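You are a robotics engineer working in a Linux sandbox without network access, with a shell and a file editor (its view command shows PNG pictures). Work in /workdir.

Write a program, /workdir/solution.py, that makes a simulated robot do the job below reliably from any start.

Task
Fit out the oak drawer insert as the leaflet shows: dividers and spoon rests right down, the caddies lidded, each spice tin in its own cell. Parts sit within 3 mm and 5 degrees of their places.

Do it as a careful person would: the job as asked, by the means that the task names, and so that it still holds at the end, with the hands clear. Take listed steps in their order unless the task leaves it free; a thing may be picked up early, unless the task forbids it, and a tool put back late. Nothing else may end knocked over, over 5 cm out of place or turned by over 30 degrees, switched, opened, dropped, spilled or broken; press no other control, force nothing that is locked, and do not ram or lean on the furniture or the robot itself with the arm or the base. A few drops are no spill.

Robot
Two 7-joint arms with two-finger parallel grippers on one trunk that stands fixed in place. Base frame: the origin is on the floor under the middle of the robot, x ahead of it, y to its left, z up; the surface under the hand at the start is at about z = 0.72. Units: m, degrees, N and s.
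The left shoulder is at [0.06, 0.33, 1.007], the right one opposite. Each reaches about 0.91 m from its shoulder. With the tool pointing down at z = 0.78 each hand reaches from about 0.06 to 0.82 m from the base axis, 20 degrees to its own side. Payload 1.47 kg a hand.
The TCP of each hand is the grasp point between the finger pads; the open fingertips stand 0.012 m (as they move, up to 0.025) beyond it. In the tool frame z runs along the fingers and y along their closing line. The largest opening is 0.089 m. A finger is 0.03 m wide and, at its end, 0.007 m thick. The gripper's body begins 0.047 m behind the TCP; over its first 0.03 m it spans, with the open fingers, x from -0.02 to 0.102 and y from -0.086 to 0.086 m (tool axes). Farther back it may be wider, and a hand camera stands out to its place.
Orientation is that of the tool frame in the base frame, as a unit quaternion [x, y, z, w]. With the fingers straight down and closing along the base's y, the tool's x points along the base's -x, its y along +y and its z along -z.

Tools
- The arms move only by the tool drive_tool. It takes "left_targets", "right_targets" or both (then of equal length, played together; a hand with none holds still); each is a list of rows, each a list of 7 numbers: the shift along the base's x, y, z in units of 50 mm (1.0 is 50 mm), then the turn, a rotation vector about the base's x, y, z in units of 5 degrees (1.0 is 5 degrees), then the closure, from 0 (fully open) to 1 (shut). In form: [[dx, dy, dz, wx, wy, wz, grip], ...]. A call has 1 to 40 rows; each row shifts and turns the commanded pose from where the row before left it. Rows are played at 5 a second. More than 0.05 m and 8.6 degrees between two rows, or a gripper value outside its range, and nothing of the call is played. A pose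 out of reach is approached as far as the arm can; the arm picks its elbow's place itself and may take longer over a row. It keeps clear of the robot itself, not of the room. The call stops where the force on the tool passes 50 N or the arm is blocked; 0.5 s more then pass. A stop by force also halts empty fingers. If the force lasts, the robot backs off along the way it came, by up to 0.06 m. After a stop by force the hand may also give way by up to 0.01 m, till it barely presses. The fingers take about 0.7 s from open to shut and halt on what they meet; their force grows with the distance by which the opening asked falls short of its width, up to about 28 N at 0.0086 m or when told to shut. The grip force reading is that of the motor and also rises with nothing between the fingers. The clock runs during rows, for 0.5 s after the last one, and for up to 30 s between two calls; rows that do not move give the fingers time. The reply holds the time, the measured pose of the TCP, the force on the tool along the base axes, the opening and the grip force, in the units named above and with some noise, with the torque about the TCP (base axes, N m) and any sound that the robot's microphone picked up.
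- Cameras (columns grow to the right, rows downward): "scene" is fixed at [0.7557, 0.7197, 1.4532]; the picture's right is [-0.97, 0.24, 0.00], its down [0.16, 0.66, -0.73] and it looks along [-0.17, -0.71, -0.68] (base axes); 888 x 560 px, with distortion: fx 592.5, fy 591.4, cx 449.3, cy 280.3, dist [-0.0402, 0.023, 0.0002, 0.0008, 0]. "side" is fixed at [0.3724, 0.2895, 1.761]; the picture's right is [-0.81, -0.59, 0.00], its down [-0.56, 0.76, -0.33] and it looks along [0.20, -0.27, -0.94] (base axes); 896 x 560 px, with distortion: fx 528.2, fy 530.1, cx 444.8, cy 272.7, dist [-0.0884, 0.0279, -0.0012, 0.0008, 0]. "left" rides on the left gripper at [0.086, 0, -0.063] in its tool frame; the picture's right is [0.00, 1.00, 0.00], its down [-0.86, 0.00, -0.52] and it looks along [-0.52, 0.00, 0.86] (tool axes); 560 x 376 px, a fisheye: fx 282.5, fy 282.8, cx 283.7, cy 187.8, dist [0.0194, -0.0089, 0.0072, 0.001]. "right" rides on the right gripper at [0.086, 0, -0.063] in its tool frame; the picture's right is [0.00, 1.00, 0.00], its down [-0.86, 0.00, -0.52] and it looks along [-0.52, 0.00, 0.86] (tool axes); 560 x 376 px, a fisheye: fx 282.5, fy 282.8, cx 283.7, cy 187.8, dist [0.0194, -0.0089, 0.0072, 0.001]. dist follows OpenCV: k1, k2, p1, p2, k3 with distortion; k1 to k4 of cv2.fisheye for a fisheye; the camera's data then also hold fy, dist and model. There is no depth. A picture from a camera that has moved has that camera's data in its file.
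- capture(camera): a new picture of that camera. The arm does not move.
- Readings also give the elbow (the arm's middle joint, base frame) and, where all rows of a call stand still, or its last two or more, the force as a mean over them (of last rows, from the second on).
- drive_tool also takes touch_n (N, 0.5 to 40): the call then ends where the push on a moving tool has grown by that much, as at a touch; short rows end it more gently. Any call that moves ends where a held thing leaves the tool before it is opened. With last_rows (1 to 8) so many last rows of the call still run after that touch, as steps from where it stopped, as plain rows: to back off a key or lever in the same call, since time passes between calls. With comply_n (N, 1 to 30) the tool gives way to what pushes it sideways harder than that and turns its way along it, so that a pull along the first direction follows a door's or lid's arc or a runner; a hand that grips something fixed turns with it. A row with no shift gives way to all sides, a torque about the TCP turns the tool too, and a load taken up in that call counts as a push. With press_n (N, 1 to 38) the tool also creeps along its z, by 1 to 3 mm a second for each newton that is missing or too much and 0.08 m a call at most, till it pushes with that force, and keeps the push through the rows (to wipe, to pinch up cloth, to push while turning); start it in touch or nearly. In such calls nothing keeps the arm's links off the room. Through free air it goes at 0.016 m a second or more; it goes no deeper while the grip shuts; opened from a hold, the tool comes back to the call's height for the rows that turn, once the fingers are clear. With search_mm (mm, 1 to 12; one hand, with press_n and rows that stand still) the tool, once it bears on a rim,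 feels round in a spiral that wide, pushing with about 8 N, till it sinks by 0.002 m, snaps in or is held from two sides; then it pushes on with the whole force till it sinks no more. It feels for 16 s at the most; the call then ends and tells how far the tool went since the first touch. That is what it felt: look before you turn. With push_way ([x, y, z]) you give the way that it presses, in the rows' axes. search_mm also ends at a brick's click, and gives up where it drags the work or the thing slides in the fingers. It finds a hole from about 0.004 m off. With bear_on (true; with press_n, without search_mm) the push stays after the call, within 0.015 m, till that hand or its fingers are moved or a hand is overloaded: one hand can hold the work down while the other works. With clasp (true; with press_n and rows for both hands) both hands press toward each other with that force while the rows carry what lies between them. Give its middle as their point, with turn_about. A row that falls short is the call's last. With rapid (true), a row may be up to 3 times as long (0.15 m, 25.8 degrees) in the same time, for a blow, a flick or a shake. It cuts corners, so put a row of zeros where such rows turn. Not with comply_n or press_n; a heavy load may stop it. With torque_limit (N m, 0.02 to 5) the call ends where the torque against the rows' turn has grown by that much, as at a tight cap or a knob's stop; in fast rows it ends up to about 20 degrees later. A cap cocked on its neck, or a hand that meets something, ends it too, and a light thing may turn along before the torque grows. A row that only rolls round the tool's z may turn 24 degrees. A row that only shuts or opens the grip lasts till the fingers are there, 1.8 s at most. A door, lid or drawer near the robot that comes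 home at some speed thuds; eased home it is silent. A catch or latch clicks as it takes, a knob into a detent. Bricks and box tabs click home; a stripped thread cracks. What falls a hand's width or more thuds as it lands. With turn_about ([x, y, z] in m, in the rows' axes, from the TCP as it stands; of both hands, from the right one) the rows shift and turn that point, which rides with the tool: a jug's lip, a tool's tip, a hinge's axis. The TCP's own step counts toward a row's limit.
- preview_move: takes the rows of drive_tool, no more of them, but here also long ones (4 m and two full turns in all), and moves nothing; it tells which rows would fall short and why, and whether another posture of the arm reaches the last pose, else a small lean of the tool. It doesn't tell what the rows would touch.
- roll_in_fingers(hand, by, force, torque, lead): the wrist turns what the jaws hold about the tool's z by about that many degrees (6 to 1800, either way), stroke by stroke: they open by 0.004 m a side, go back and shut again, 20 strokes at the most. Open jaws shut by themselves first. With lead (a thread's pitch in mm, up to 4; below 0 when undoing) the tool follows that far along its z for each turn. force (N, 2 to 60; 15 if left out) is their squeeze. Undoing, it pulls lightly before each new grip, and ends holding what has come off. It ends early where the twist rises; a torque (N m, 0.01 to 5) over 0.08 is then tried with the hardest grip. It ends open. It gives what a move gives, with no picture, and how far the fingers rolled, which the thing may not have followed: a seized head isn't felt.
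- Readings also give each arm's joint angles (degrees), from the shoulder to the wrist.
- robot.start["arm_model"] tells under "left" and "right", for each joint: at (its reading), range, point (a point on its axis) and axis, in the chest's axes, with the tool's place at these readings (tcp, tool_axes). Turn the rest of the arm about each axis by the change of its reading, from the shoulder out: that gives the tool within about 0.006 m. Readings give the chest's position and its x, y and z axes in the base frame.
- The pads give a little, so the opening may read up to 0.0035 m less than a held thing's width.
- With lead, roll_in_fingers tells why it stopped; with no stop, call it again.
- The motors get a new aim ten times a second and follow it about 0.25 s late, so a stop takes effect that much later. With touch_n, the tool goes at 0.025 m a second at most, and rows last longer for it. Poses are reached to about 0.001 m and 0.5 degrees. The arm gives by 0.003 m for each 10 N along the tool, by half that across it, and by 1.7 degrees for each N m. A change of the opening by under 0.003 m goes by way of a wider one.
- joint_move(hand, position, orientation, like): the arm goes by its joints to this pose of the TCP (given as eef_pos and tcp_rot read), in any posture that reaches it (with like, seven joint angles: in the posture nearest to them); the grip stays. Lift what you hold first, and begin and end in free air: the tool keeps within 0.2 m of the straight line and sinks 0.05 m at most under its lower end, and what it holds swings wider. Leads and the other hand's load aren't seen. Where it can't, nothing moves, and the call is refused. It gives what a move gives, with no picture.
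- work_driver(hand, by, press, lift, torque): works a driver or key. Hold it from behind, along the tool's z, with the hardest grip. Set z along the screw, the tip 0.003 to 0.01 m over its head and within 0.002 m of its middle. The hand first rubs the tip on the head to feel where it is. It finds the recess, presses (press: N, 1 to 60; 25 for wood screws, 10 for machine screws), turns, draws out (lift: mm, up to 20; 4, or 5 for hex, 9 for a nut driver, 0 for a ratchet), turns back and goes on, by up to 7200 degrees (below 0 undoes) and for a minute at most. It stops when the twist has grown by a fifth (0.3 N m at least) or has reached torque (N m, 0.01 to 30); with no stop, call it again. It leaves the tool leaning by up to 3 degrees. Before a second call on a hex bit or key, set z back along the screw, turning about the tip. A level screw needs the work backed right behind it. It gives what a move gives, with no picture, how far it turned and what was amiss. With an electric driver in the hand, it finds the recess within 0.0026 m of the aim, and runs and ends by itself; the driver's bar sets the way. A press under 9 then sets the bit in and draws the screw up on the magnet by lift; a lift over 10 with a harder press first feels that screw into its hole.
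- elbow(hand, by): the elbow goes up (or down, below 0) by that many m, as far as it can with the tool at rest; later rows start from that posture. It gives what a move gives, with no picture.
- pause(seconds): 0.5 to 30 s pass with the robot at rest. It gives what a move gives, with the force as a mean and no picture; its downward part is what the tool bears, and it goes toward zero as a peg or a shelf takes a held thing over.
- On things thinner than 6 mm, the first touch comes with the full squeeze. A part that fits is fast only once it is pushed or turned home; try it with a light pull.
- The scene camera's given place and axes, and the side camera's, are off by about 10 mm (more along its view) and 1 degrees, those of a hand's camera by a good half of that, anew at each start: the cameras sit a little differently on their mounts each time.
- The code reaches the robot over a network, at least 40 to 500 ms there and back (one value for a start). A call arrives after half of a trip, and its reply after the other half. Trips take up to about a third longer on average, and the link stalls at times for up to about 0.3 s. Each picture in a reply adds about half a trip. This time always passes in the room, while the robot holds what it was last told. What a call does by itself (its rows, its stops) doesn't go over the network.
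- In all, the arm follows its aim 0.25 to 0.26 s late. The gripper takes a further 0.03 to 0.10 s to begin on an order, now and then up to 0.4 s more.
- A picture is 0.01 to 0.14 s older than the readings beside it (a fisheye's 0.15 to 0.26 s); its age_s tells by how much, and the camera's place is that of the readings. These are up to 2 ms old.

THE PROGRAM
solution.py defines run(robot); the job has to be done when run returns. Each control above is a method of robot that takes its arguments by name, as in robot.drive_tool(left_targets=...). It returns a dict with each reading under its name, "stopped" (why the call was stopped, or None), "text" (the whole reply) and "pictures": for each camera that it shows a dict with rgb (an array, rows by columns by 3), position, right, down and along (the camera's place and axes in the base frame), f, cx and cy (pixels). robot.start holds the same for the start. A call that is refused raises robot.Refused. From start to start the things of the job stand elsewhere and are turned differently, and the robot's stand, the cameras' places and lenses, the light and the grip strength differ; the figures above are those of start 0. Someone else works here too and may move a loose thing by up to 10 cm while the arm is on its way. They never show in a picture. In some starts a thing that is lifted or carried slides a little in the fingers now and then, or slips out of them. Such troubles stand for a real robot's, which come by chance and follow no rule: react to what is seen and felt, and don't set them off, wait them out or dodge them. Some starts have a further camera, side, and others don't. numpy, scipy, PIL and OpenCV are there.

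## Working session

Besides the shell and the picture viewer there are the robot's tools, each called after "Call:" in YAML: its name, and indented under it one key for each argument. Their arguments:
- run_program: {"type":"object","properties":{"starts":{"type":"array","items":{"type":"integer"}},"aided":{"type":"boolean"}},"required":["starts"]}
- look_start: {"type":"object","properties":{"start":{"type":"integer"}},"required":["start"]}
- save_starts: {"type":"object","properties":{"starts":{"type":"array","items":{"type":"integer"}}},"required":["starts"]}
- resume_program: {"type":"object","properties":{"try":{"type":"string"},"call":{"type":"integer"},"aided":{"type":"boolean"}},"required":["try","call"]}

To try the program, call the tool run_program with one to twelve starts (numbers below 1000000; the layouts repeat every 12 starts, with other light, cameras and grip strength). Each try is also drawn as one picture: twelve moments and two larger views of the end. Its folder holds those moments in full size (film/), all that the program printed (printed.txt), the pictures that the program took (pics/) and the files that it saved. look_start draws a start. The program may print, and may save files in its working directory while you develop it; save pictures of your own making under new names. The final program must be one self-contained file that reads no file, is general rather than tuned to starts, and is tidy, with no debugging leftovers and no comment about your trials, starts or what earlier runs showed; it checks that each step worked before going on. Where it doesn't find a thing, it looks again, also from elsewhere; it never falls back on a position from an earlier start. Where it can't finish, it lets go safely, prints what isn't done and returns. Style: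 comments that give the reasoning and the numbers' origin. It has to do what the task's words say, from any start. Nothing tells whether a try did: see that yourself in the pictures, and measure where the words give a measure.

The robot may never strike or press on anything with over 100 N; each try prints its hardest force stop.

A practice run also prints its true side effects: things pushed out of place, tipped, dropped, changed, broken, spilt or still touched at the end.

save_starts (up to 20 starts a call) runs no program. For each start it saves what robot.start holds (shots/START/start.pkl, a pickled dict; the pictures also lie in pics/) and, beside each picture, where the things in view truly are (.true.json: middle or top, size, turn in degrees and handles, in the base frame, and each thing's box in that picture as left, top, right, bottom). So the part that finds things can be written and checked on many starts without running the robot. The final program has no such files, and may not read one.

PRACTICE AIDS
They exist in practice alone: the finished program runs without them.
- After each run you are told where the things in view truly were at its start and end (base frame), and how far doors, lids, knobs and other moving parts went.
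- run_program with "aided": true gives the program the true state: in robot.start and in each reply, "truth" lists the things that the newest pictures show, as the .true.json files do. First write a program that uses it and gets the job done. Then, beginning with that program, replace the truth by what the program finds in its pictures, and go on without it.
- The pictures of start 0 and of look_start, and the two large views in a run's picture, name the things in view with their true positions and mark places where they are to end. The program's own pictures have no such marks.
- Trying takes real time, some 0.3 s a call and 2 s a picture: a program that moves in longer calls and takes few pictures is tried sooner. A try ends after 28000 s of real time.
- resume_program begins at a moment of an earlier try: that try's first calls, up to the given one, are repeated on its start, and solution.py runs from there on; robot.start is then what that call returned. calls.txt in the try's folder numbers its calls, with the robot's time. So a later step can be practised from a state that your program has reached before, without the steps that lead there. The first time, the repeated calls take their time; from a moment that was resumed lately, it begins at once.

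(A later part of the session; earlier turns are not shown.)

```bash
                for hand, tool in targets.items()}

    def settle(self, targets, within, tries=8):
        """Friction in the joints leaves a move 1 to 3 mm short, and a full correction overshoots:
        take up 70 percent of the error until it is within limits (three shifts, three turns)."""
        for _ in range(tries):
            errors = self.errors(targets)
            log("settle", [e.round(2).tolist() for e in errors.values()])  #D
            if all((np.abs(error) < within).all() for error in errors.values()):
                return True
            if self.play({hand: [0.7 * np.clip(error, -4, 4)] for hand, error in errors.items()}):
                break
        return False

    def go(self, targets, step=45):
        """A move through free air, which has to arrive."""
        stopped = self.move(targets, step)
        if not stopped and any(np.linalg.norm(error[:3]) > 7 for error in self.errors(targets).values()):
            stopped = self.move(targets, step)
        if stopped or any(np.linalg.norm(error[:3]) > 9 for error in self.errors(targets).values()):
            raise Mishap(f"a move didn't arrive ({stopped or 'out of reach'})")

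    def open_to(self, hands, opening):
        for hand in hands:
            hand.closure = float(np.clip(1 - opening / WIDEST, 0, 1))
        # The fingers may start 0.5 s late and need 0.7 s for their whole way.
        self.play({hand: [np.zeros(6)] * 4 for hand in hands})

    def look(self, hand):
        # A picture is up to 0.26 s older than the pose given with it: stand still first.
        self.play({hand: [np.zeros(6)]})
        reply = self.robot.capture(camera=hand.name)
        log_picture(reply, hand)  #D
        return View(reply["pictures"][hand.name], hand)

    def unwind(self, hand, tool):
        """Go to a pose by the joints, elbow up. Left to itself the elbow wanders sideways over
        many moves, where it can meet the wall."""
        bearing = hand.angles(tool)[0][0] - hand.angles(tool)[1]
        self.read(self.robot.joint_move(
            hand=hand.name, position=(tool[:3, 3] / 1000).tolist(),
            orientation=Rotation.from_matrix(tool[:3, :3]).as_quat().tolist(),
            like=[float(-hand.side * bearing), -10, 0, 125, 0, 55, float(hand.side * hand.angles(tool)[1])]))
EOF
cat > src/50_job.py <<'EOF'


# ================================================================ the job

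SEEN = 0.4              # support above which a fit is believed; false fits stay under about 0.35
SAFE = 150              # mm over the table at which an empty hand travels: the lids' knobs end at 90
GAP, RELEASE = 5, 2.5   # mm between each pad and a part on the way in, and on letting go
SQUEEZE = 10            # the grip is at its hardest when asked for 8.6 mm less than the width
BENCH = ((240, -570), (860, 490))       # the part of the table that the hands can reach


class Part(Thing):
    def __init__(self, kind):
        super().__init__(kind.shape, None, kind.name)
        self.kind = kind
        self.seat = None                # its pose in the insert, once it is there


Plan = collections.namedtuple("Plan", "cost holds width picks place")


class Job:
    def __init__(self, robot):
        self.arms = Arms(robot)
        self.table = 720.0              # as given; calibrate() measures it
        self.insert = Part(INSERT)
        self.parts = [Part(kind) for kind, _ in LEAFLET]
        self.filled = {}                # step of the leaflet: the part that fills its place
        self.racks = []

    # ------------------------------------------------------------ getting about

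    def scene(self, *without):
        return [t for t in [self.insert] + self.parts if t.at is not None and t not in without]

    def lifted(self, tool, height):
        """The tool's pose raised, if need be, till all of the hand is that high over the table."""
        return raised(tool, max(0, self.table + height - apply(tool, hand_points(WIDEST / 2))[:, 2].min()))

    def travel(self, targets):
        """Take empty hands up, across and down, with the other one out of the way."""
        for hand in self.arms.hands:
            if hand not in targets:
                self.park(hand)
        self.rise(targets)
        over = {hand: self.lifted(tool, SAFE - 30) for hand, tool in targets.items()}
        self.arms.go(over)
        if any(over[hand][2, 3] > tool[2, 3] + 1 for hand, tool in targets.items()):
            self.arms.go(targets, 25)

    def rise(self, hands):
        if any(self.lifted(hand.at, SAFE - 40)[2, 3] > hand.at[2, 3] for hand in hands):
            self.arms.move({hand: self.lifted(hand.at, SAFE - 30) for hand in hands}, 25)

    def park(self, hand):
        if not hand.parked:
            self.rise([hand])
            self.arms.unwind(hand, pose((400, 340 * hand.side, self.table + 250), attitude(0)))
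            hand.parked = True

    def view_from(self, hand, x, y, height, yaw, tilt_x, tilt_y):
        self.travel({hand: pose((x, y, self.table + height), attitude(yaw, tilt_x, tilt_y))})
        return self.arms.look(hand)

    def survey(self):
        """Pictures of the whole bench, each hand over its own half. The camera looks 31 degrees
        back toward the fingers, so a tool tilted outward by nearly that looks straight down."""
        stations = [(420, 330, 210, 0, 0, -20), (580, 390, 190, 0, 0, -25), (720, 350, 190, 0, 0, -30),
                    (720, 180, 190, 0, 0, -30), (690, 30, 190, 0, -10, -30), (560, 190, 190, 0, 0, -25),
                    (540, 20, 210, 0, 0, -25), (450, 120, 170, 0, 0, -10)]
        return [self.view_from(hand, x, y * hand.side, height, yaw, tilt_x * hand.side, tilt_y)
                for hand in self.arms.hands for x, y, height, yaw, tilt_x, tilt_y in stations]

    def views_round_insert(self):
        """Near views of the insert with the hands turned and tilted every way, for calibrate()."""
        x, y, _ = self.insert.middle
        stations = [(0, 150, 150, -100, -20, 0), (20, 70, 140, -125, 0, 0), (-20, 140, 130, 0, 0, -10),
                    (0, 120, 150, 90, 0, 0), (0, 190, 140, 100, 20, 0)]
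        return [self.view_from(hand, x + dx, y + dy * hand.side, height, yaw * hand.side, tilt_x * hand.side, tilt_y)
                for hand in self.arms.hands[::-1] for dx, dy, height, yaw, tilt_x, tilt_y in stations]

    def views_about(self, spot):
        """Views down on a spot from around it, by the nearer hand."""
        hand = self.arms.left if spot[1] > 0 else self.arms.right
        x, y = np.clip(spot[:2], (400, -440), (760, 420))
        return [self.view_from(hand, x + dx, y + dy, 180, 0, tilt_x, -25)
                for dx, dy, tilt_x in ((-110, 0, 0), (-50, 60, -10), (-50, -60, 10), (-10, 0, 0))]

    # ------------------------------------------------------------ finding things

    def overlaps(self, part):
        points = apply(part.at, part.shape.points[::3])
        return any((other.distance(points) < -1.5).mean() > 0.03 or np.linalg.norm(other.middle - part.middle) < 12
                   for other in self.scene(part) if other is not self.insert or part.kind is not INSERT)

    def find(self, kind, views, area=BENCH):
        """Look for all parts of a kind whose whereabouts are unknown, best evidence first."""
        missing = [p for p in [self.insert] + self.parts if p.kind is kind and p.at is None]
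        if not missing:
            return
        # The dividers stand in racks, 5 mm over the table.
        level = self.table + 5 * (kind in (LONG, CROSS))
        lie, period = kind.lies[0]
        tried, candidates = [], []
        for _, at in sorted(proposals(kind.shape, kind.stuff, lie, level, period, views, area, self.scene()),
                            key=lambda proposal: -proposal[0]):
            if len(tried) < 4 * len(missing) + 2 and not any(
                    np.linalg.norm(at[:3, 3] - other[:3, 3]) < 12
                    and (period < 90 or abs(np.sin(np.radians(angle(at[:3, 0], other[:3, 0]) * 180 / period))) < 0.4)
                    for other in tried):
                tried.append(at)
                trial = Thing(kind.shape, at)
                candidates.append((fit(trial, views, self.scene(), (5, 5, 1, 0.01, 0.01, 5)), trial.at))
        for score, at in sorted(candidates, key=lambda candidate: -candidate[0]):
            log("candidate", kind.name, round(score, 2), show(at))  #D
            if missing and score > SEEN:
                missing[0].at = at
                if self.overlaps(missing[0]):
                    missing[0].at = None
                else:
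                    missing.pop(0)

    def find_all(self, views):
        for kind in dict.fromkeys(kind for kind, _ in LEAFLET):
            self.find(kind, views)

    def take_stock(self):
        """Find the insert, calibrate the cameras on it, and find the parts."""
        for hand in self.arms.hands:
            self.park(hand)
        views = self.survey()
        _, self.insert.at = max(proposals(INSERT.shape, OAK, np.eye(3), self.table, 180, views, BENCH, []),
                                key=lambda proposal: proposal[0])
        views += self.views_round_insert()
        calibrate(self.insert, views, [], self.arms.hands)
        # Its outline is the same either way round; the grooves and the channel aren't.
        either = [Thing(INSERT.shape, self.insert.at @ pose(rotation=turn(0, 0, yaw))) for yaw in (0, 180)]
        self.insert.at = max(either, key=lambda way: support(way, views, [])[0]).at
        if calibrate(self.insert, views, [], self.arms.hands) < SEEN:
            raise Mishap("the insert isn't to be seen")
        self.table = self.insert.at[2, 3]
        log("insert", show(self.insert.at), [np.r_[h.mount_error[:3, 3], turn_vector(h.mount_error[:3, :3])].round(2) for h in self.arms.hands])  #D
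        self.find_all(views)
        for part in self.scene():
            if part.kind in (LONG, CROSS):
                rack = box(OAK, 0.9 * part.shape.size[0], 34, (self.table - part.at[2, 3], 10))
                self.racks.append(Thing(Shape([rack]), part.at))

    def move_insert(self, at):
        self.insert.at = at
        for part in self.parts:
            if part.seat is not None:
                part.at = at @ part.seat

    def check_insert(self, views):
        """Refine the insert's pose in new views; it is loose and may have been pushed."""
        trial = Thing(INSERT.shape, self.insert.at)
        score = fit(trial, views, self.scene(self.insert), (1, 1, 0.01, 0.01, 0.01, 0.3))
        log("insert fit", round(score, 2), delta(trial.at, self.insert.at))  #D
        if score < SEEN:
            raise Mishap("the insert isn't where it was")
        self.move_insert(trial.at)

    # ------------------------------------------------------------ choosing a grip

    def clearance(self, tools, opening, part):
        """For each tool pose, the hand's distance from all but the part (up to 8 mm)."""
        points = np.stack([apply(tool, hand_points(opening)) for tool in tools])
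        distance = np.minimum(points[..., 2] - self.table, 8)
        # Beyond the kit stand things that aren't modelled (the leaflet, the wall): the hand keeps
        # within a funnel that opens upward from 50 mm outside the outermost parts' middles.
        spots = np.array([t.at[:2, 3] for t in self.scene() + self.racks])
        outside = np.maximum(points[..., :2] - spots.max(0), spots.min(0) - [200, 0] - points[..., :2]).max(2)
        distance = np.minimum(distance, 50 + 0.4 * (points[..., 2] - self.table) - outside)
        low = points[..., 2] < self.table + 110
        points, nearest = points[low], distance[low]
        for thing in self.scene(part) + self.racks:
            local = apply(inverse(thing.at), points)
            near = np.flatnonzero((np.abs(local - thing.shape.middle) < thing.shape.size / 2 + 8).all(1))
            for some in np.array_split(near, len(near) // 20000 + 1):
                nearest[some] = np.minimum(nearest[some], thing.shape.distance(local[some]))
        distance[low] = nearest
        return distance.min(1)

    def strain(self, hand, tool):
        """How awkward a pose is for an arm; inf where it is out of reach, now or 70 mm higher."""
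        reach = max(np.linalg.norm(hand.arm(tool) + lift * UP) for lift in (0, 70))
        twist, tilt = abs(hand.angles(tool)[1]), angle(tool[:3, 2], -UP)
        if reach > REACH or twist > 135 or tilt > 52:
            return np.inf
        return (max(0, reach - 660) / 25) ** 2 + (twist / 100) ** 4 + (tilt / 25) ** 2

    def pose_costs(self, hand, tools, opening, part):
        costs = np.array([self.strain(hand, tool) for tool in tools])
        usable = np.flatnonzero(np.isfinite(costs))
        if len(usable):
            room = self.clearance([tools[i] for i in usable], opening, part)
            costs[usable] += np.where(room > 1, 12 / np.maximum(room, 1), np.inf)
        return costs

    def plan(self, part, place):
        """The easiest hand and grip that suit both where the part is and its place, or None."""
        if part.kind is LONG:
            return self.plan_two_hands(part, place)
        plans, symmetries = [], part.kind.symmetries
        for hand, grip in itertools.product(self.arms.hands, part.kind.grips):
            if angle(place[:3, :3] @ grip.tool[:3, 2], -UP) > 52:
                continue
            picks = self.pose_costs(hand, [part.at @ s @ grip.tool for s in symmetries], grip.width + 2 * GAP, part)
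            if np.isinf(picks.min()):
                continue
            puts = self.pose_costs(hand, [place @ s @ grip.tool for s in symmetries], grip.width + 2 * RELEASE, part)
            for i, j in itertools.product(np.flatnonzero(np.isfinite(picks)), np.flatnonzero(np.isfinite(puts))):
                end = place @ symmetries[j] @ symmetries[i].T
                # Of equal ways, the one that turns the part least.
                cost = picks[i] + puts[j] + 60 / min(grip.contact, 20) + angle(end[:3, 0], part.at[:3, 0]) / 60
                hold = symmetries[i] @ grip.tool
                plans.append(Plan(cost, {hand: hold}, grip.width, {hand: part.at @ hold}, end))
        return min(plans, key=lambda plan: plan.cost, default=None)

    def plan_two_hands(self, part, place):
        """A long divider goes in both hands, which sets each end as well as one hand sets a small
        part. Cameras face inward. For reach the wrists swing outward, and where that isn't enough
        the divider is leaned toward the robot about its foot, as far as the rack's play allows."""
        plans = []
        toward_left = np.sign(part.at[1, 0])
        for swing, lean in itertools.product((10, 15, 20, 25, 30), (0, 2, 4, 5, 6, 7, 8)):
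            holds = {}
            for hand in self.arms.hands:
                end = hand.side * toward_left
                holds[hand] = LONG.grip((0, 0, 90 - 90 * end), 8, np.array([158 * end, 0, 33]), swing).tool
            leaned = part.at @ pose(rotation=turn(-lean * toward_left, 0, 0))
            picks = {hand: leaned @ hold for hand, hold in holds.items()}
            cost = lean + sum(self.pose_costs(hand, [picks[hand]], 8 + 2 * GAP, part)[0]
                              + self.pose_costs(hand, [place @ hold], 8 + 2 * RELEASE, part)[0]
                              for hand, hold in holds.items())
            if np.isfinite(cost):
                plans.append(Plan(cost, holds, 8, picks, place))
        return min(plans, key=lambda plan: plan.cost, default=None)

    # ------------------------------------------------------------ handling a part

    def top_under(self, points, part):
        """Height of the highest thing within 12 mm of the verticals through some points."""
        top = self.table
        for thing in self.scene(part) + self.racks:
            corners = apply(thing.at, thing.shape.corners)
            outline = cv2.convexHull(np.float32(corners[:, :2]))
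            if any(cv2.pointPolygonTest(outline, (float(x), float(y)), True) > -12 for x, y in points[:, :2]):
                top = max(top, corners[:, 2].max())
        return top

    def approach(self, part, place):
        """Bring the open fingers to just above a part and look at it once more from there."""
        for _ in range(3):
            plan = self.plan(part, place)
            if plan is None:
                raise Mishap(f"no grip suits the {part.name}")
            log("plan", part.name, round(plan.cost, 1), {h.name: (h.angles(t)[0].round(), round(np.linalg.norm(h.arm(t))), plan.holds[h][:3, 3].round()) for h, t in plan.picks.items()})  #D
            top = apply(part.at, part.shape.corners)[:, 2].max() - self.table
            for hand in plan.holds:
                hand.closure = 0.0 if part.kind in (LONG, CROSS) else float(max(0, 1 - (plan.width + 40) / WIDEST))
            self.travel({hand: self.lifted(tool, max(top, 60) + 12) for hand, tool in plan.picks.items()})
            believed = part.at
            views = [self.arms.look(hand) for hand in plan.holds]
            score = fit(part, views, self.scene(), (3, 3, 0.3, 0.01, 0.01, 3), (6, 6, 0, 0, 0, 6 * (part.kind is not LONG)))
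            log("pick fit", round(score, 2), delta(part.at, believed))  #D
            if score < SEEN:
                raise Mishap(f"the {part.name} isn't where it was")
            if np.abs(apply(part.at, part.shape.corners) - apply(believed, part.shape.corners)).max() < 4:
                return plan._replace(picks={h: part.at @ inverse(believed) @ t for h, t in plan.picks.items()})
        raise Mishap(f"the {part.name} keeps moving")

    def pick(self, part, plan):
        """Close on the part; returns each tool's pose in the part's frame."""
        arms, hands = self.arms, list(plan.holds)
        arms.open_to(hands, plan.width + 2 * GAP)
        top = apply(part.at, part.shape.corners)[:, 2].max() - self.table
        above = {hand: self.lifted(tool, top + 3) for hand, tool in plan.picks.items()}
        if arms.move(above, 5, touch_n=5):
            raise Mishap(f"the fingers met something over the {part.name}")
        arms.settle(above, (1.2, 1.2, 2, 1, 1, 1), 4)
        if arms.move(plan.picks, 4, touch_n=5):
            raise Mishap(f"the fingers met something beside the {part.name}")
        arms.settle(plan.picks, (1, 1, 0.8, 1, 1, 1), 4)
        holds = {}
        for hand in hands:
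            # The pads centre the part and square it up; only errors within their plane remain.
            error = inverse(plan.picks[hand]) @ hand.at
            holds[hand] = plan.holds[hand] @ pose(error[:3, 3] * [1, 0, 1], turn(0, turn_vector(error[:3, :3])[1], 0))
        arms.open_to(hands, plan.width - SQUEEZE)
        self.check_hold(part, hands, plan.width)
        return holds

    def check_hold(self, part, hands, width):
        if not all(hand.holds(width) for hand in hands):
            raise Mishap(f"the {part.name} isn't in the fingers")

    def carry(self, part, holds, width, at, step=25):
        """Move a held part to a pose."""
        try:
            self.arms.go({hand: at @ hold for hand, hold in holds.items()}, step)
        finally:
            self.follow(part, holds)
        self.check_hold(part, holds, width)

    def follow(self, part, holds):
        hand, hold = next(iter(holds.items()))
        part.at = hand.at @ inverse(hold)

    def look_in_hand(self, part, holds, place):
        """Measure how the part now lies in the fingers, and where its place is, in one picture."""
        views = [self.arms.look(hand) for hand in holds]
        self.follow(part, holds)
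        if part.kind not in (LONG, CROSS):
            (hand,), believed = holds, part.at
            score = fit(part, views, self.scene(), (3, 0.3, 3, 0.5, 3, 3 if part.kind is LID else 0.5),
                        (5, 0, 5, 0, 6, 0), hand.at[:3, :3])
            log("hand fit", round(score, 2), delta(inverse(hand.at) @ part.at, inverse(hand.at) @ believed))  #D
            if score < SEEN:
                raise Mishap(f"the {part.name} isn't to be seen in the fingers")
            holds[hand] = inverse(part.at) @ hand.at
        before = self.insert.at
        self.check_insert(views)
        return self.insert.at @ inverse(before) @ place

    def lower(self, part, holds, width, place, depth):
        """Put a held part down into a place that is depth deep; returns how far short it stopped."""
        arms = self.arms
        self.carry(part, holds, width, raised(place, depth + 4), 5)
        mouth = {hand: raised(place, depth + 3) @ hold for hand, hold in holds.items()}
        # The tightest places leave 0.5 mm a side and 1.5 mm of chamfer; 0.25 degrees is 0.45 mm at a cross divider's end.
        arms.settle(mouth, (0.5, 0.5, 1.5, 0.6, 0.6, 0.25 if part.kind is CROSS else 0.6), 10)
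        self.check_hold(part, holds, width)
        for force in (8, 12):
            stopped = arms.move({hand: raised(place, -3) @ hold for hand, hold in holds.items()}, 3, touch_n=force)
            self.follow(part, holds)
            short = max((hand.at @ inverse(hold))[2, 3] for hand, hold in holds.items()) - place[2, 3]
            log("lowered", stopped, round(short, 2), [(h.force, delta(h.at @ inverse(hold), place)) for h, hold in holds.items()])  #D
            if short < 1:
                break
        return short

    def fit_part(self, part, seat):
        """Take a part from where it is to a place given in the insert's frame."""
        arms = self.arms
        plan = self.approach(part, self.insert.at @ seat)
        holds, place = self.pick(part, plan), plan.place
        depth = PLUG if part.kind is LID else RIM - seat[2, 3]
        path = np.vstack([apply(at, part.shape.corners) for at in (part.at, place)]).reshape(2, -1, 3)
        swept = np.vstack(np.linspace(*path, 30))
        height = max(self.top_under(swept, part), place[2, 3] + depth) + 12
        self.carry(part, holds, plan.width, raised(part.at, height - part.at[2, 3]), 12)
        self.carry(part, holds, plan.width, raised(place, height - place[2, 3]))
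        for _ in range(3):
            place = self.look_in_hand(part, holds, place)
            if self.lower(part, holds, plan.width, place, depth) < 2:
                break
            self.carry(part, holds, plan.width, raised(place, depth + 12), 8)
        else:
            raise Mishap(f"the {part.name} doesn't go down")
        arms.open_to(holds, plan.width + 2 * RELEASE)
        arms.move({hand: self.lifted(hand.at, 105) for hand in holds}, 10)
        arms.open_to(holds, WIDEST)
        part.at = place
        views = [arms.look(hand) for hand in holds]
        score = fit(part, views, self.scene(), (1, 1, 1, 0.5, 0.5, 1))
        log("seat fit", round(score, 2), delta(part.at, place))  #D
        part.seat = inverse(self.insert.at) @ part.at

    def run(self):
        self.take_stock()
        for step, (kind, seat) in enumerate(LEAFLET):
            if kind is LID:
                caddy = min((p for p in self.parts if p.kind is CADDY), key=lambda p: np.linalg.norm(p.seat[:2, 3] - seat[:2, 3]))
                seat = pose([*caddy.seat[:2, 3], seat[2, 3]], turn(0, 0, np.degrees(np.arctan2(caddy.seat[1, 0], caddy.seat[0, 0]))))
            for attempt in range(3):
                free = [p for p in self.parts if p.kind is kind and p.seat is None and p.at is not None]
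                if not free:
                    self.find(kind, self.survey())
                    continue
                part = min(free, key=lambda p: np.linalg.norm(p.middle[:2] - (300, 0)))
                try:
                    log("==== step", step, kind.name)  #D
                    self.fit_part(part, seat)
                    break
                except Mishap as mishap:
                    print(step, mishap)
                    log("MISHAP", mishap)  #D
                    spot, part.at = part.middle, None
                    self.arms.open_to(self.arms.hands, WIDEST)
                    self.find(kind, self.views_about(spot))
            else:
                print("not done:", kind.name)
                if kind in (LONG, CROSS, CADDY):
                    break
        for hand in self.arms.hands:
            self.park(hand)


def run(robot):
    Job(robot).run()
EOF
python3 - <<'EOF'
s=open('/workdir/src/10_geometry.py').read()
s=s.replace("""        if pitch:
            self.sample""","""        self.corners = self.middle + self.size / 2 * list(itertools.product((-1, 1), repeat=3))
        if pitch:
            self.sample""")
open('/workdir/src/10_geometry.py','w').write(s)
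s=open('/workdir/src/30_vision.py').read()
s=s.replace("corners = (shape.middle + shape.size / 2 * list(itertools.product((-1, 1), repeat=3))) @ lie.T","corners = shape.corners @ lie.T")
open('/workdir/src/30_vision.py','w').write(s)
EOF
cat > src/90_debug.py <<'EOF'


import time as _time, pickle as _pickle
_LOG = {"t": 0, "n": 0, "f": None, "truth": {}}
np.set_printoptions(suppress=True, linewidth=250, legacy="1.25")
def log(*a):
    if _LOG["f"] is None: _LOG["f"] = open("log.txt", "w")
    print("%6.1f c%d cpu%d" % (_LOG["t"], _LOG["n"], _time.process_time()), *a, file=_LOG["f"], flush=True)
def show(T): return "%.1f %.1f %.1f yaw %.1f tilt %.1f" % (*T[:3, 3], np.degrees(np.arctan2(T[1, 0], T[0, 0])), angle(T[:3, 2], UP))
def delta(A, B): return np.r_[A[:3, 3] - B[:3, 3], turn_vector(A[:3, :3] @ B[:3, :3].T)].round(2).tolist()
def log_reply(r):
    _LOG["n"] += _LOG["t"] > 0 or r["t"] > 0; _LOG["t"] = r["t"]
    snd = [l for l in r["text"].split("\n") if "sound" in l.lower() or "thud" in l or "heard" in l]
    log("  >", *["%s %s o%.1f/%.0f F%s j%s" % (h[0], (1000 * np.array(r[h + "_eef_pos"])).round(1).tolist(), 1000 * r[h + "_opening"], r[h + "_finger_force"], np.round(r[h + "_wrist_force"]).astype(int).tolist(), np.round(r[h + "_joint angles"]).astype(int)[[2, 5, 6]].tolist()) for h in ("left", "right")], r["stopped"] or "", snd or "")
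def log_picture(r, hand):
    _LOG["n"] += 1
    with open("pics.pkl", "ab") as f:
        _pickle.dump(dict(n=_LOG["n"], hand=hand.name, at=hand.at, opening=hand.opening, mount=hand.mount_error, truth=r.get("truth"), scene=[(t.name, t.at) for t in _LOG["job"].scene()], table=_LOG["job"].table), f)
    for t in r.get("truth") or []:
        key = (t["name"], tuple(t["centre"]), t["yaw"], t["tilt"])
        if key not in _LOG["truth"]: _LOG["truth"][key] = 1; log("  truth", *key)
_init = Job.__init__
def _hook(self, robot): _LOG["job"] = self; _init(self, robot)
Job.__init__ = _hook
EOF
cat > build.sh <<'EOF'
#!/bin/bash
cd /workdir
if [ "$1" = final ]; then cat src/0*.py src/[1-8]*.py | grep -v '  #D$' > solution.py; else cat src/[0-9]*.py > solution.py; fi
python3 -c "import ast;ast.parse(open('solution.py').read())"
EOF
chmod +x build.sh; echo '"""Fit out the oak drawer insert as its leaflet shows."""' > src/00_head.py
python3 - <<'EOF'
s=open('/workdir/dev/lib.py').read()
s=s.replace("SH={'oak drawer insert':INSERT,'long divider':LONG,'cross divider':CROSS,'spoon rest':REST,'walnut caddy':CADDY,'caddy lid':LID,**{k+' tin':v for k,v in TINS.items()}}","KD={'oak drawer insert':INSERT,'long divider':LONG,'cross divider':CROSS,'spoon rest':REST,'walnut caddy':CADDY,'caddy lid':LID,**{k+' tin':v for k,v in TINS.items()}}\nSH={k:v.shape for k,v in KD.items()}; KN={v.name:v for v in KD.values()}\nVERB=[0]\ndef log(*a):\n    if VERB[0]: print(*a)\ndef log_reply(r): pass\ndef delta(A, B): return np.r_[A[:3, 3] - B[:3, 3], turn_vector(A[:3, :3] @ B[:3, :3].T)].round(2).tolist()")
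s=s.replace("Thing(INSERT,T,'insert')","Thing(INSERT.shape,T,'insert')")
s+='''
class FakeRobot:
    class Refused(Exception): pass
    def __init__(s,n=0): s.start=pickle.load(open(f'/workdir/shots/{n}/start.pkl','rb'))
def truejob(n):
    j=Job(FakeRobot(n))
    for t in truth(n):
        p=[p for p in [j.insert]+j.parts if p.at is None and p.shape is t.shape][0]; p.at=t.at
    return j
'''
open('/workdir/dev/lib.py','w').write(s)
EOF
cat > dev/t6.py <<'EOF'
from lib import *
for k in KD.values():
    if k.pinches: t0=time.time(); print(k.name,len(k.grips),'%.1fs'%(time.time()-t0),sorted({(round(g.tool[2,3]),round(g.contact)) for g in k.grips if g.tool[2,2]<-0.999}))
for n in map(int,sys.argv[1:]):
    j=truejob(n); out=[]
    for kind,seat in LEAFLET:
        part=min([p for p in j.parts if p.kind is kind and p.seat is None],key=lambda p: np.linalg.norm(p.middle[:2] - (300, 0)))
        t0=time.time(); pl=j.plan(part,j.insert.at@seat); dt=time.time()-t0
        if pl is None: out.append(kind.name[:4]+' NONE'); part.at=j.insert.at@seat
        else:
            h=list(pl.holds)[-1]; t=pl.picks[h]; u=pl.place@pl.holds[h]
            out.append('%s %s %.0f %s>%d z%.0f c%.1f/%.1f %.0fs'%(kind.name[:4],h.name[0],pl.cost,h.angles(t)[0].round().astype(int).tolist(),h.angles(u)[0][0],kind.shape.high[2]-apply(pl.holds[h],[0,0,fingertip(pl.width)])[2],j.clearance([t],pl.width+2*GAP,part)[0],j.clearance([u],pl.width+2*RELEASE,part)[0],dt)); part.at=pl.place
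        part.seat=seat
    print(n,' | '.join(out))
EOF
python3 dev/t6.py 0 2 7 10
```

```text
cross divider 14 0.0s [(47, 22)]
spoon rest 44 0.1s [(45, 29), (51, 23)]
caddy 93 0.1s [(43, 30), (55, 24), (67, 12), (69, 10), (71, 7)]
lid 15 0.1s [(39, 6), (41, 6), (43, 6)]
pepper tin 93 0.1s [(45, 15), (58, 15), (68, 15), (71, 13), (74, 9)]
paprika tin 93 0.1s [(45, 15), (58, 15), (68, 15), (71, 13), (74, 9)]
thyme tin 93 0.1s [(45, 15), (58, 15), (68, 15), (71, 13), (74, 9)]
curry tin 93 0.1s [(45, 15), (58, 15), (68, 15), (71, 13), (74, 9)]
0 long r 18 [90, 15, 0]>76 z19 c8.0/8.0 0s | long r 24 [91, 15, -8]>75 z19 c8.0/8.0 0s | cros l 6 [0, 0, 0]>-14 z22 c8.0/8.0 0s | cros l 6 [0, 0, 0]>-14 z22 c8.0/8.0 0s | spoo l 7 [17, 0, 0]>-14 z30 c8.0/8.0 0s | spoo l 6 [-3, 0, 0]>-14 z30 c8.0/8.0 0s | spoo l 8 [7, 3, -22]>-14 z23 c8.0/8.0 0s | cadd r 10 [5, 0, 0]>-14 z10 c8.0/5.0 0s | cadd r 10 [78, 0, 0]>75 z10 c8.0/5.0 0s | lid r 11 [-2, -1, -15]>-14 z7 c8.0/8.0 0s | lid r 11 [-12, -3, -15]>-14 z7 c8.0/8.0 0s | pepp r 8 [-1, 0, 0]>0 z13 c8.0/6.0 3s | papr r 13 [26, 7, -13]>30 z9 c8.0/2.0 2s | thym r 8 [-29, 0, 0]>-28 z13 c8.0/6.0 2s | curr r 8 [28, 0, 0]>30 z13 c8.0/6.0 3s
2 long r 14 [90, 10, -2]>80 z19 c8.0/8.0 0s | long r 23 [91, 15, -8]>80 z19 c8.0/8.0 0s | cros l 6 [0, 0, 0]>-9 z22 c8.0/8.0 0s | cros l 6 [0, 0, 0]>-10 z22 c8.0/8.0 0s | spoo l 6 [-10, 0, 0]>-10 z30 c8.0/8.0 0s | spoo l 6 [19, 0, 0]>-10 z30 c8.0/8.0 0s | spoo l 6 [-23, 0, 0]>-10 z30 c8.0/8.0 0s | cadd r 10 [-1, 0, 8]>-9 z8 c7.4/5.0 0s | cadd r 10 [74, 0, 0]>80 z10 c8.0/5.0 0s | lid r 11 [-5, -1, -15]>-10 z7 c8.0/8.0 0s | lid r 11 [-32, -4, -7]>-10 z10 c8.0/8.0 0s | pepp r 8 [7, 0, 0]>4 z13 c8.0/6.0 3s | papr r 13 [39, 9, -12]>34 z9 c8.0/2.0 2s | thym r 8 [19, 0, 0]>20 z13 c8.0/6.0 2s | curr r 8 [38, 0, 0]>35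 z13 c8.0/6.0 3s
7 long r 14 [90, 10, -2]>82 z19 c8.0/8.0 0s | long r 23 [91, 15, -8]>82 z19 c8.0/8.0 0s | cros l 6 [0, 0, -8]>-8 z22 c8.0/8.0 0s | cros l 6 [0, 0, 0]>-8 z22 c8.0/8.0 0s | spoo l 6 [-28, 0, 0]>-7 z30 c8.0/8.0 0s | spoo l 7 [37, 0, 0]>-8 z30 c8.0/8.0 0s | spoo l 8 [1, 0, -15]>-7 z30 c8.0/8.0 0s | cadd r 10 [-5, 0, 0]>-7 z10 c8.0/5.0 0s | cadd r 11 [88, 0, 0]>82 z10 c8.0/5.0 0s | lid r 11 [-6, -2, -15]>-8 z7 c8.0/8.0 0s | lid r 11 [8, 2, -15]>-8 z7 c8.0/8.0 0s | pepp r 8 [8, 0, 0]>6 z13 c8.0/6.0 3s | papr r 13 [31, 8, -13]>37 z9 c8.0/2.0 2s | thym r 8 [7, 0, 0]>6 z13 c8.0/6.0 2s | curr r 8 [35, 0, 0]>36 z13 c8.0/6.0 3s
10 long r 14 [90, 10, -2]>86 z19 c8.0/8.0 0s | long r 23 [91, 15, -8]>85 z19 c8.0/8.0 0s | cros l 6 [0, 0, -8]>-4 z22 c8.0/8.0 0s | cros l 6 [0, 0, 0]>-4 z22 c8.0/8.0 0s | spoo l 7 [-38, 0, 0]>-3 z30 c8.0/8.0 0s | spoo l 6 [-2, 0, 0]>-4 z30 c8.0/8.0 0s | spoo l 9 [36, 13, -18]>-4 z23 c8.0/8.0 0s | cadd r 10 [-4, -1, -8]>-4 z8 c6.5/5.0 0s | cadd r 11 [90, 0, 0]>85 z10 c8.0/5.0 0s | lid r 11 [2, 1, -15]>-4 z7 c8.0/8.0 0s | lid r 11 [-15, -4, -14]>-4 z7 c8.0/8.0 0s | pepp r 8 [12, 0, 0]>10 z13 c8.0/6.0 2s | papr r 13 [47, 11, -10]>40 z9 c8.0/2.0 2s | thym r 8 [15, 0, 0]>10 z13 c8.0/6.0 2s | curr r 8 [47, 0, 0]>40 z13 c8.0/6.0 3s
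```

```bash
cd /workdir && sed -i 's/cost = lean + sum/cost = 2 * lean + sum/' src/50_job.py && python3 dev/t6.py 0 | tail -1 | cut -c1-120 && ./build.sh
```

```text
0 long r 18 [90, 15, 0]>76 z19 c8.0/8.0 0s | long r 31 [91, 20, -6]>76 z19 c8.0/8.0 0s | cros l 6 [0, 0, 0]>-14 z22 c8.0
```

Call:
run_program:
  starts: [0,3,10]
  aided: true

```text
start 0: the program ran to its end; ended at 409 s after 255 calls; force stops 0; side effects: none; picture: runs/008_start0/film.png
truly, at the start (base frame, m): oak drawer insert middle [0.571, -0.001, 0.748], turned -104.0 degrees; long divider middle [0.75, -0.01, 0.747], turned -90.0 degrees; cross divider middle [0.615, 0.29, 0.747], turned 0.0 degrees; long divider middle [0.792, -0.01, 0.747], turned -90.0 degrees; cross divider middle [0.615, 0.246, 0.747], turned 0.0 degrees; spoon rest middle [0.5, 0.394, 0.745], turned 17.0 degrees; spoon rest middle [0.578, 0.396, 0.745], turned -3.0 degrees; spoon rest middle [0.81, 0.336, 0.745], turned 7.0 degrees; pepper tin middle [0.427, -0.318, 0.751], turned -61.0 degrees; paprika tin middle [0.607, -0.272, 0.751], turned -94.0 degrees; thyme tin middle [0.54, -0.347, 0.751], turned -89.0 degrees; curry tin middle [0.52, -0.273, 0.751], turned -92.0 degrees; walnut caddy middle [0.694, -0.278, 0.749], turned -85.0 degrees; caddy lid middle [0.773, -0.291, 0.733], turned -92.0 degrees; walnut caddy middle [0.633, -0.378, 0.749], turned -102.0 degrees; caddy lid middle [0.738, -0.397, 0.733], turned -102.0 degrees
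truly, at the end (base frame, m): oak drawer insert middle [0.571, -0.001, 0.748], turned -104.0 degrees; long divider middle [0.537, 0.006, 0.754], turned -104.0 degrees; cross divider middle [0.615, 0.29, 0.747], turned 0.0 degrees; long divider middle [0.819, -0.014, 0.736], turned -89.0 degrees; cross divider middle [0.615, 0.246, 0.747], turned 0.0 degrees; spoon rest middle [0.5, 0.394, 0.745], turned 17.0 degrees; spoon rest middle [0.578, 0.396, 0.745], turned -3.0 degrees; spoon rest middle [0.81, 0.336, 0.745], turned 7.0 degrees; pepper tin middle [0.427, -0.318, 0.751], turned -61.0 degrees; paprika tin middle [0.607, -0.272, 0.751], turned -94.0 degrees; thyme tin middle [0.54, -0.347, 0.751], turned -89.0 degrees; curry tin middle [0.52, -0.273, 0.751], turned -92.0 degrees; walnut caddy middle [0.694, -0.278, 0.749], turned -85.0 degrees; caddy lid middle [0.773, -0.291, 0.733], turned -92.0 degrees; walnut caddy middle [0.633, -0.378, 0.749], turned -102.0 degrees; caddy lid middle [0.738, -0.397, 0.733], turned -102.0 degrees
1 a move didn't arrive (out of reach)
not done: long divider

start 3: the program ran to its end; ended at 269 s after 162 calls; force stops 0; side effects: none; picture: runs/008_start3/film.png
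truly, at the start (base frame, m): oak drawer insert middle [0.577, -0.003, 0.748], turned -85.0 degrees; long divider middle [0.75, -0.01, 0.747], turned -90.0 degrees; cross divider middle [0.615, 0.29, 0.747], turned 0.0 degrees; long divider middle [0.792, -0.01, 0.747], turned -90.0 degrees; cross divider middle [0.615, 0.246, 0.747], turned 0.0 degrees; spoon rest middle [0.506, 0.365, 0.745], turned -27.0 degrees; spoon rest middle [0.605, 0.367, 0.745], turned -24.0 degrees; spoon rest middle [0.768, 0.377, 0.745], turned -11.0 degrees; pepper tin middle [0.429, -0.313, 0.751], turned -128.0 degrees; paprika tin middle [0.608, -0.29, 0.751], turned -107.0 degrees; thyme tin middle [0.547, -0.387, 0.751], turned -54.0 degrees; curry tin middle [0.523, -0.275, 0.751], turned -90.0 degrees; walnut caddy middle [0.693, -0.291, 0.749], turned -91.0 degrees; caddy lid middle [0.776, -0.257, 0.733], turned -103.0 degrees; walnut caddy middle [0.648, -0.377, 0.749], turned -74.0 degrees; caddy lid middle [0.743, -0.401, 0.733], turned -74.0 degrees
truly, at the end (base frame, m): oak drawer insert middle [0.577, -0.003, 0.748], turned -85.0 degrees; long divider middle [0.542, -0.006, 0.754], turned -85.0 degrees; cross divider middle [0.615, 0.29, 0.747], turned 0.0 degrees; long divider middle [0.792, -0.01, 0.747], turned -90.0 degrees; cross divider middle [0.615, 0.246, 0.747], turned 0.0 degrees; spoon rest middle [0.506, 0.365, 0.745], turned -27.0 degrees; spoon rest middle [0.605, 0.367, 0.745], turned -24.0 degrees; spoon rest middle [0.768, 0.377, 0.745], turned -11.0 degrees; pepper tin middle [0.429, -0.313, 0.751], turned -128.0 degrees; paprika tin middle [0.608, -0.29, 0.751], turned -107.0 degrees; thyme tin middle [0.547, -0.387, 0.751], turned -54.0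 degrees; curry tin middle [0.523, -0.275, 0.751], turned -90.0 degrees; walnut caddy middle [0.693, -0.291, 0.749], turned -91.0 degrees; caddy lid middle [0.776, -0.257, 0.733], turned -103.0 degrees; walnut caddy middle [0.648, -0.377, 0.749], turned -74.0 degrees; caddy lid middle [0.743, -0.401, 0.733], turned -74.0 degrees
1 no grip suits the long divider
1 no grip suits the long divider
1 no grip suits the long divider
not done: long divider

start 10: the program ran to its end; ended at 261 s after 163 calls; force stops 0; side effects: none; picture: runs/008_start10/film.png
truly, at the start (base frame, m): oak drawer insert middle [0.546, -0.017, 0.748], turned -94.0 degrees; long divider middle [0.75, -0.01, 0.747], turned -90.0 degrees; cross divider middle [0.615, 0.29, 0.747], turned 0.0 degrees; long divider middle [0.792, -0.01, 0.747], turned -90.0 degrees; cross divider middle [0.615, 0.246, 0.747], turned 0.0 degrees; spoon rest middle [0.451, 0.379, 0.745], turned -38.0 degrees; spoon rest middle [0.575, 0.404, 0.745], turned -2.0 degrees; spoon rest middle [0.791, 0.232, 0.745], turned 36.0 degrees; pepper tin middle [0.492, -0.374, 0.751], turned -93.0 degrees; paprika tin middle [0.616, -0.284, 0.751], turned -88.0 degrees; thyme tin middle [0.602, -0.379, 0.751], turned -120.0 degrees; curry tin middle [0.446, -0.271, 0.751], turned -88.0 degrees; walnut caddy middle [0.702, -0.292, 0.749], turned -94.0 degrees; caddy lid middle [0.781, -0.287, 0.733], turned -88.0 degrees; walnut caddy middle [0.695, -0.373, 0.749], turned -90.0 degrees; caddy lid middle [0.781, -0.393, 0.733], turned -105.0 degrees
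truly, at the end (base frame, m): oak drawer insert middle [0.547, -0.017, 0.748], turned -94.0 degrees; long divider middle [0.512, -0.015, 0.754], turned -94.0 degrees; cross divider middle [0.615, 0.29, 0.747], turned 0.0 degrees; long divider middle [0.792, -0.01, 0.747], turned -90.0 degrees; cross divider middle [0.615, 0.246, 0.747], turned 0.0 degrees; spoon rest middle [0.451, 0.379, 0.745], turned -38.0 degrees; spoon rest middle [0.575, 0.404, 0.745], turned -2.0 degrees; spoon rest middle [0.791, 0.232, 0.745], turned 36.0 degrees; pepper tin middle [0.492, -0.374, 0.751], turned -93.0 degrees; paprika tin middle [0.616, -0.284, 0.751], turned -88.0 degrees; thyme tin middle [0.602, -0.379, 0.751], turned -120.0 degrees; curry tin middle [0.446, -0.271, 0.751], turned -88.0 degrees; walnut caddy middle [0.702, -0.292, 0.749], turned -94.0 degrees; caddy lid middle [0.781, -0.287, 0.733], turned -88.0 degrees; walnut caddy middle [0.695, -0.373, 0.749], turned -90.0 degrees; caddy lid middle [0.781, -0.393, 0.733], turned -105.0 degrees
1 no grip suits the long divider
1 no grip suits the long divider
1 no grip suits the long divider
not done: long divider
```

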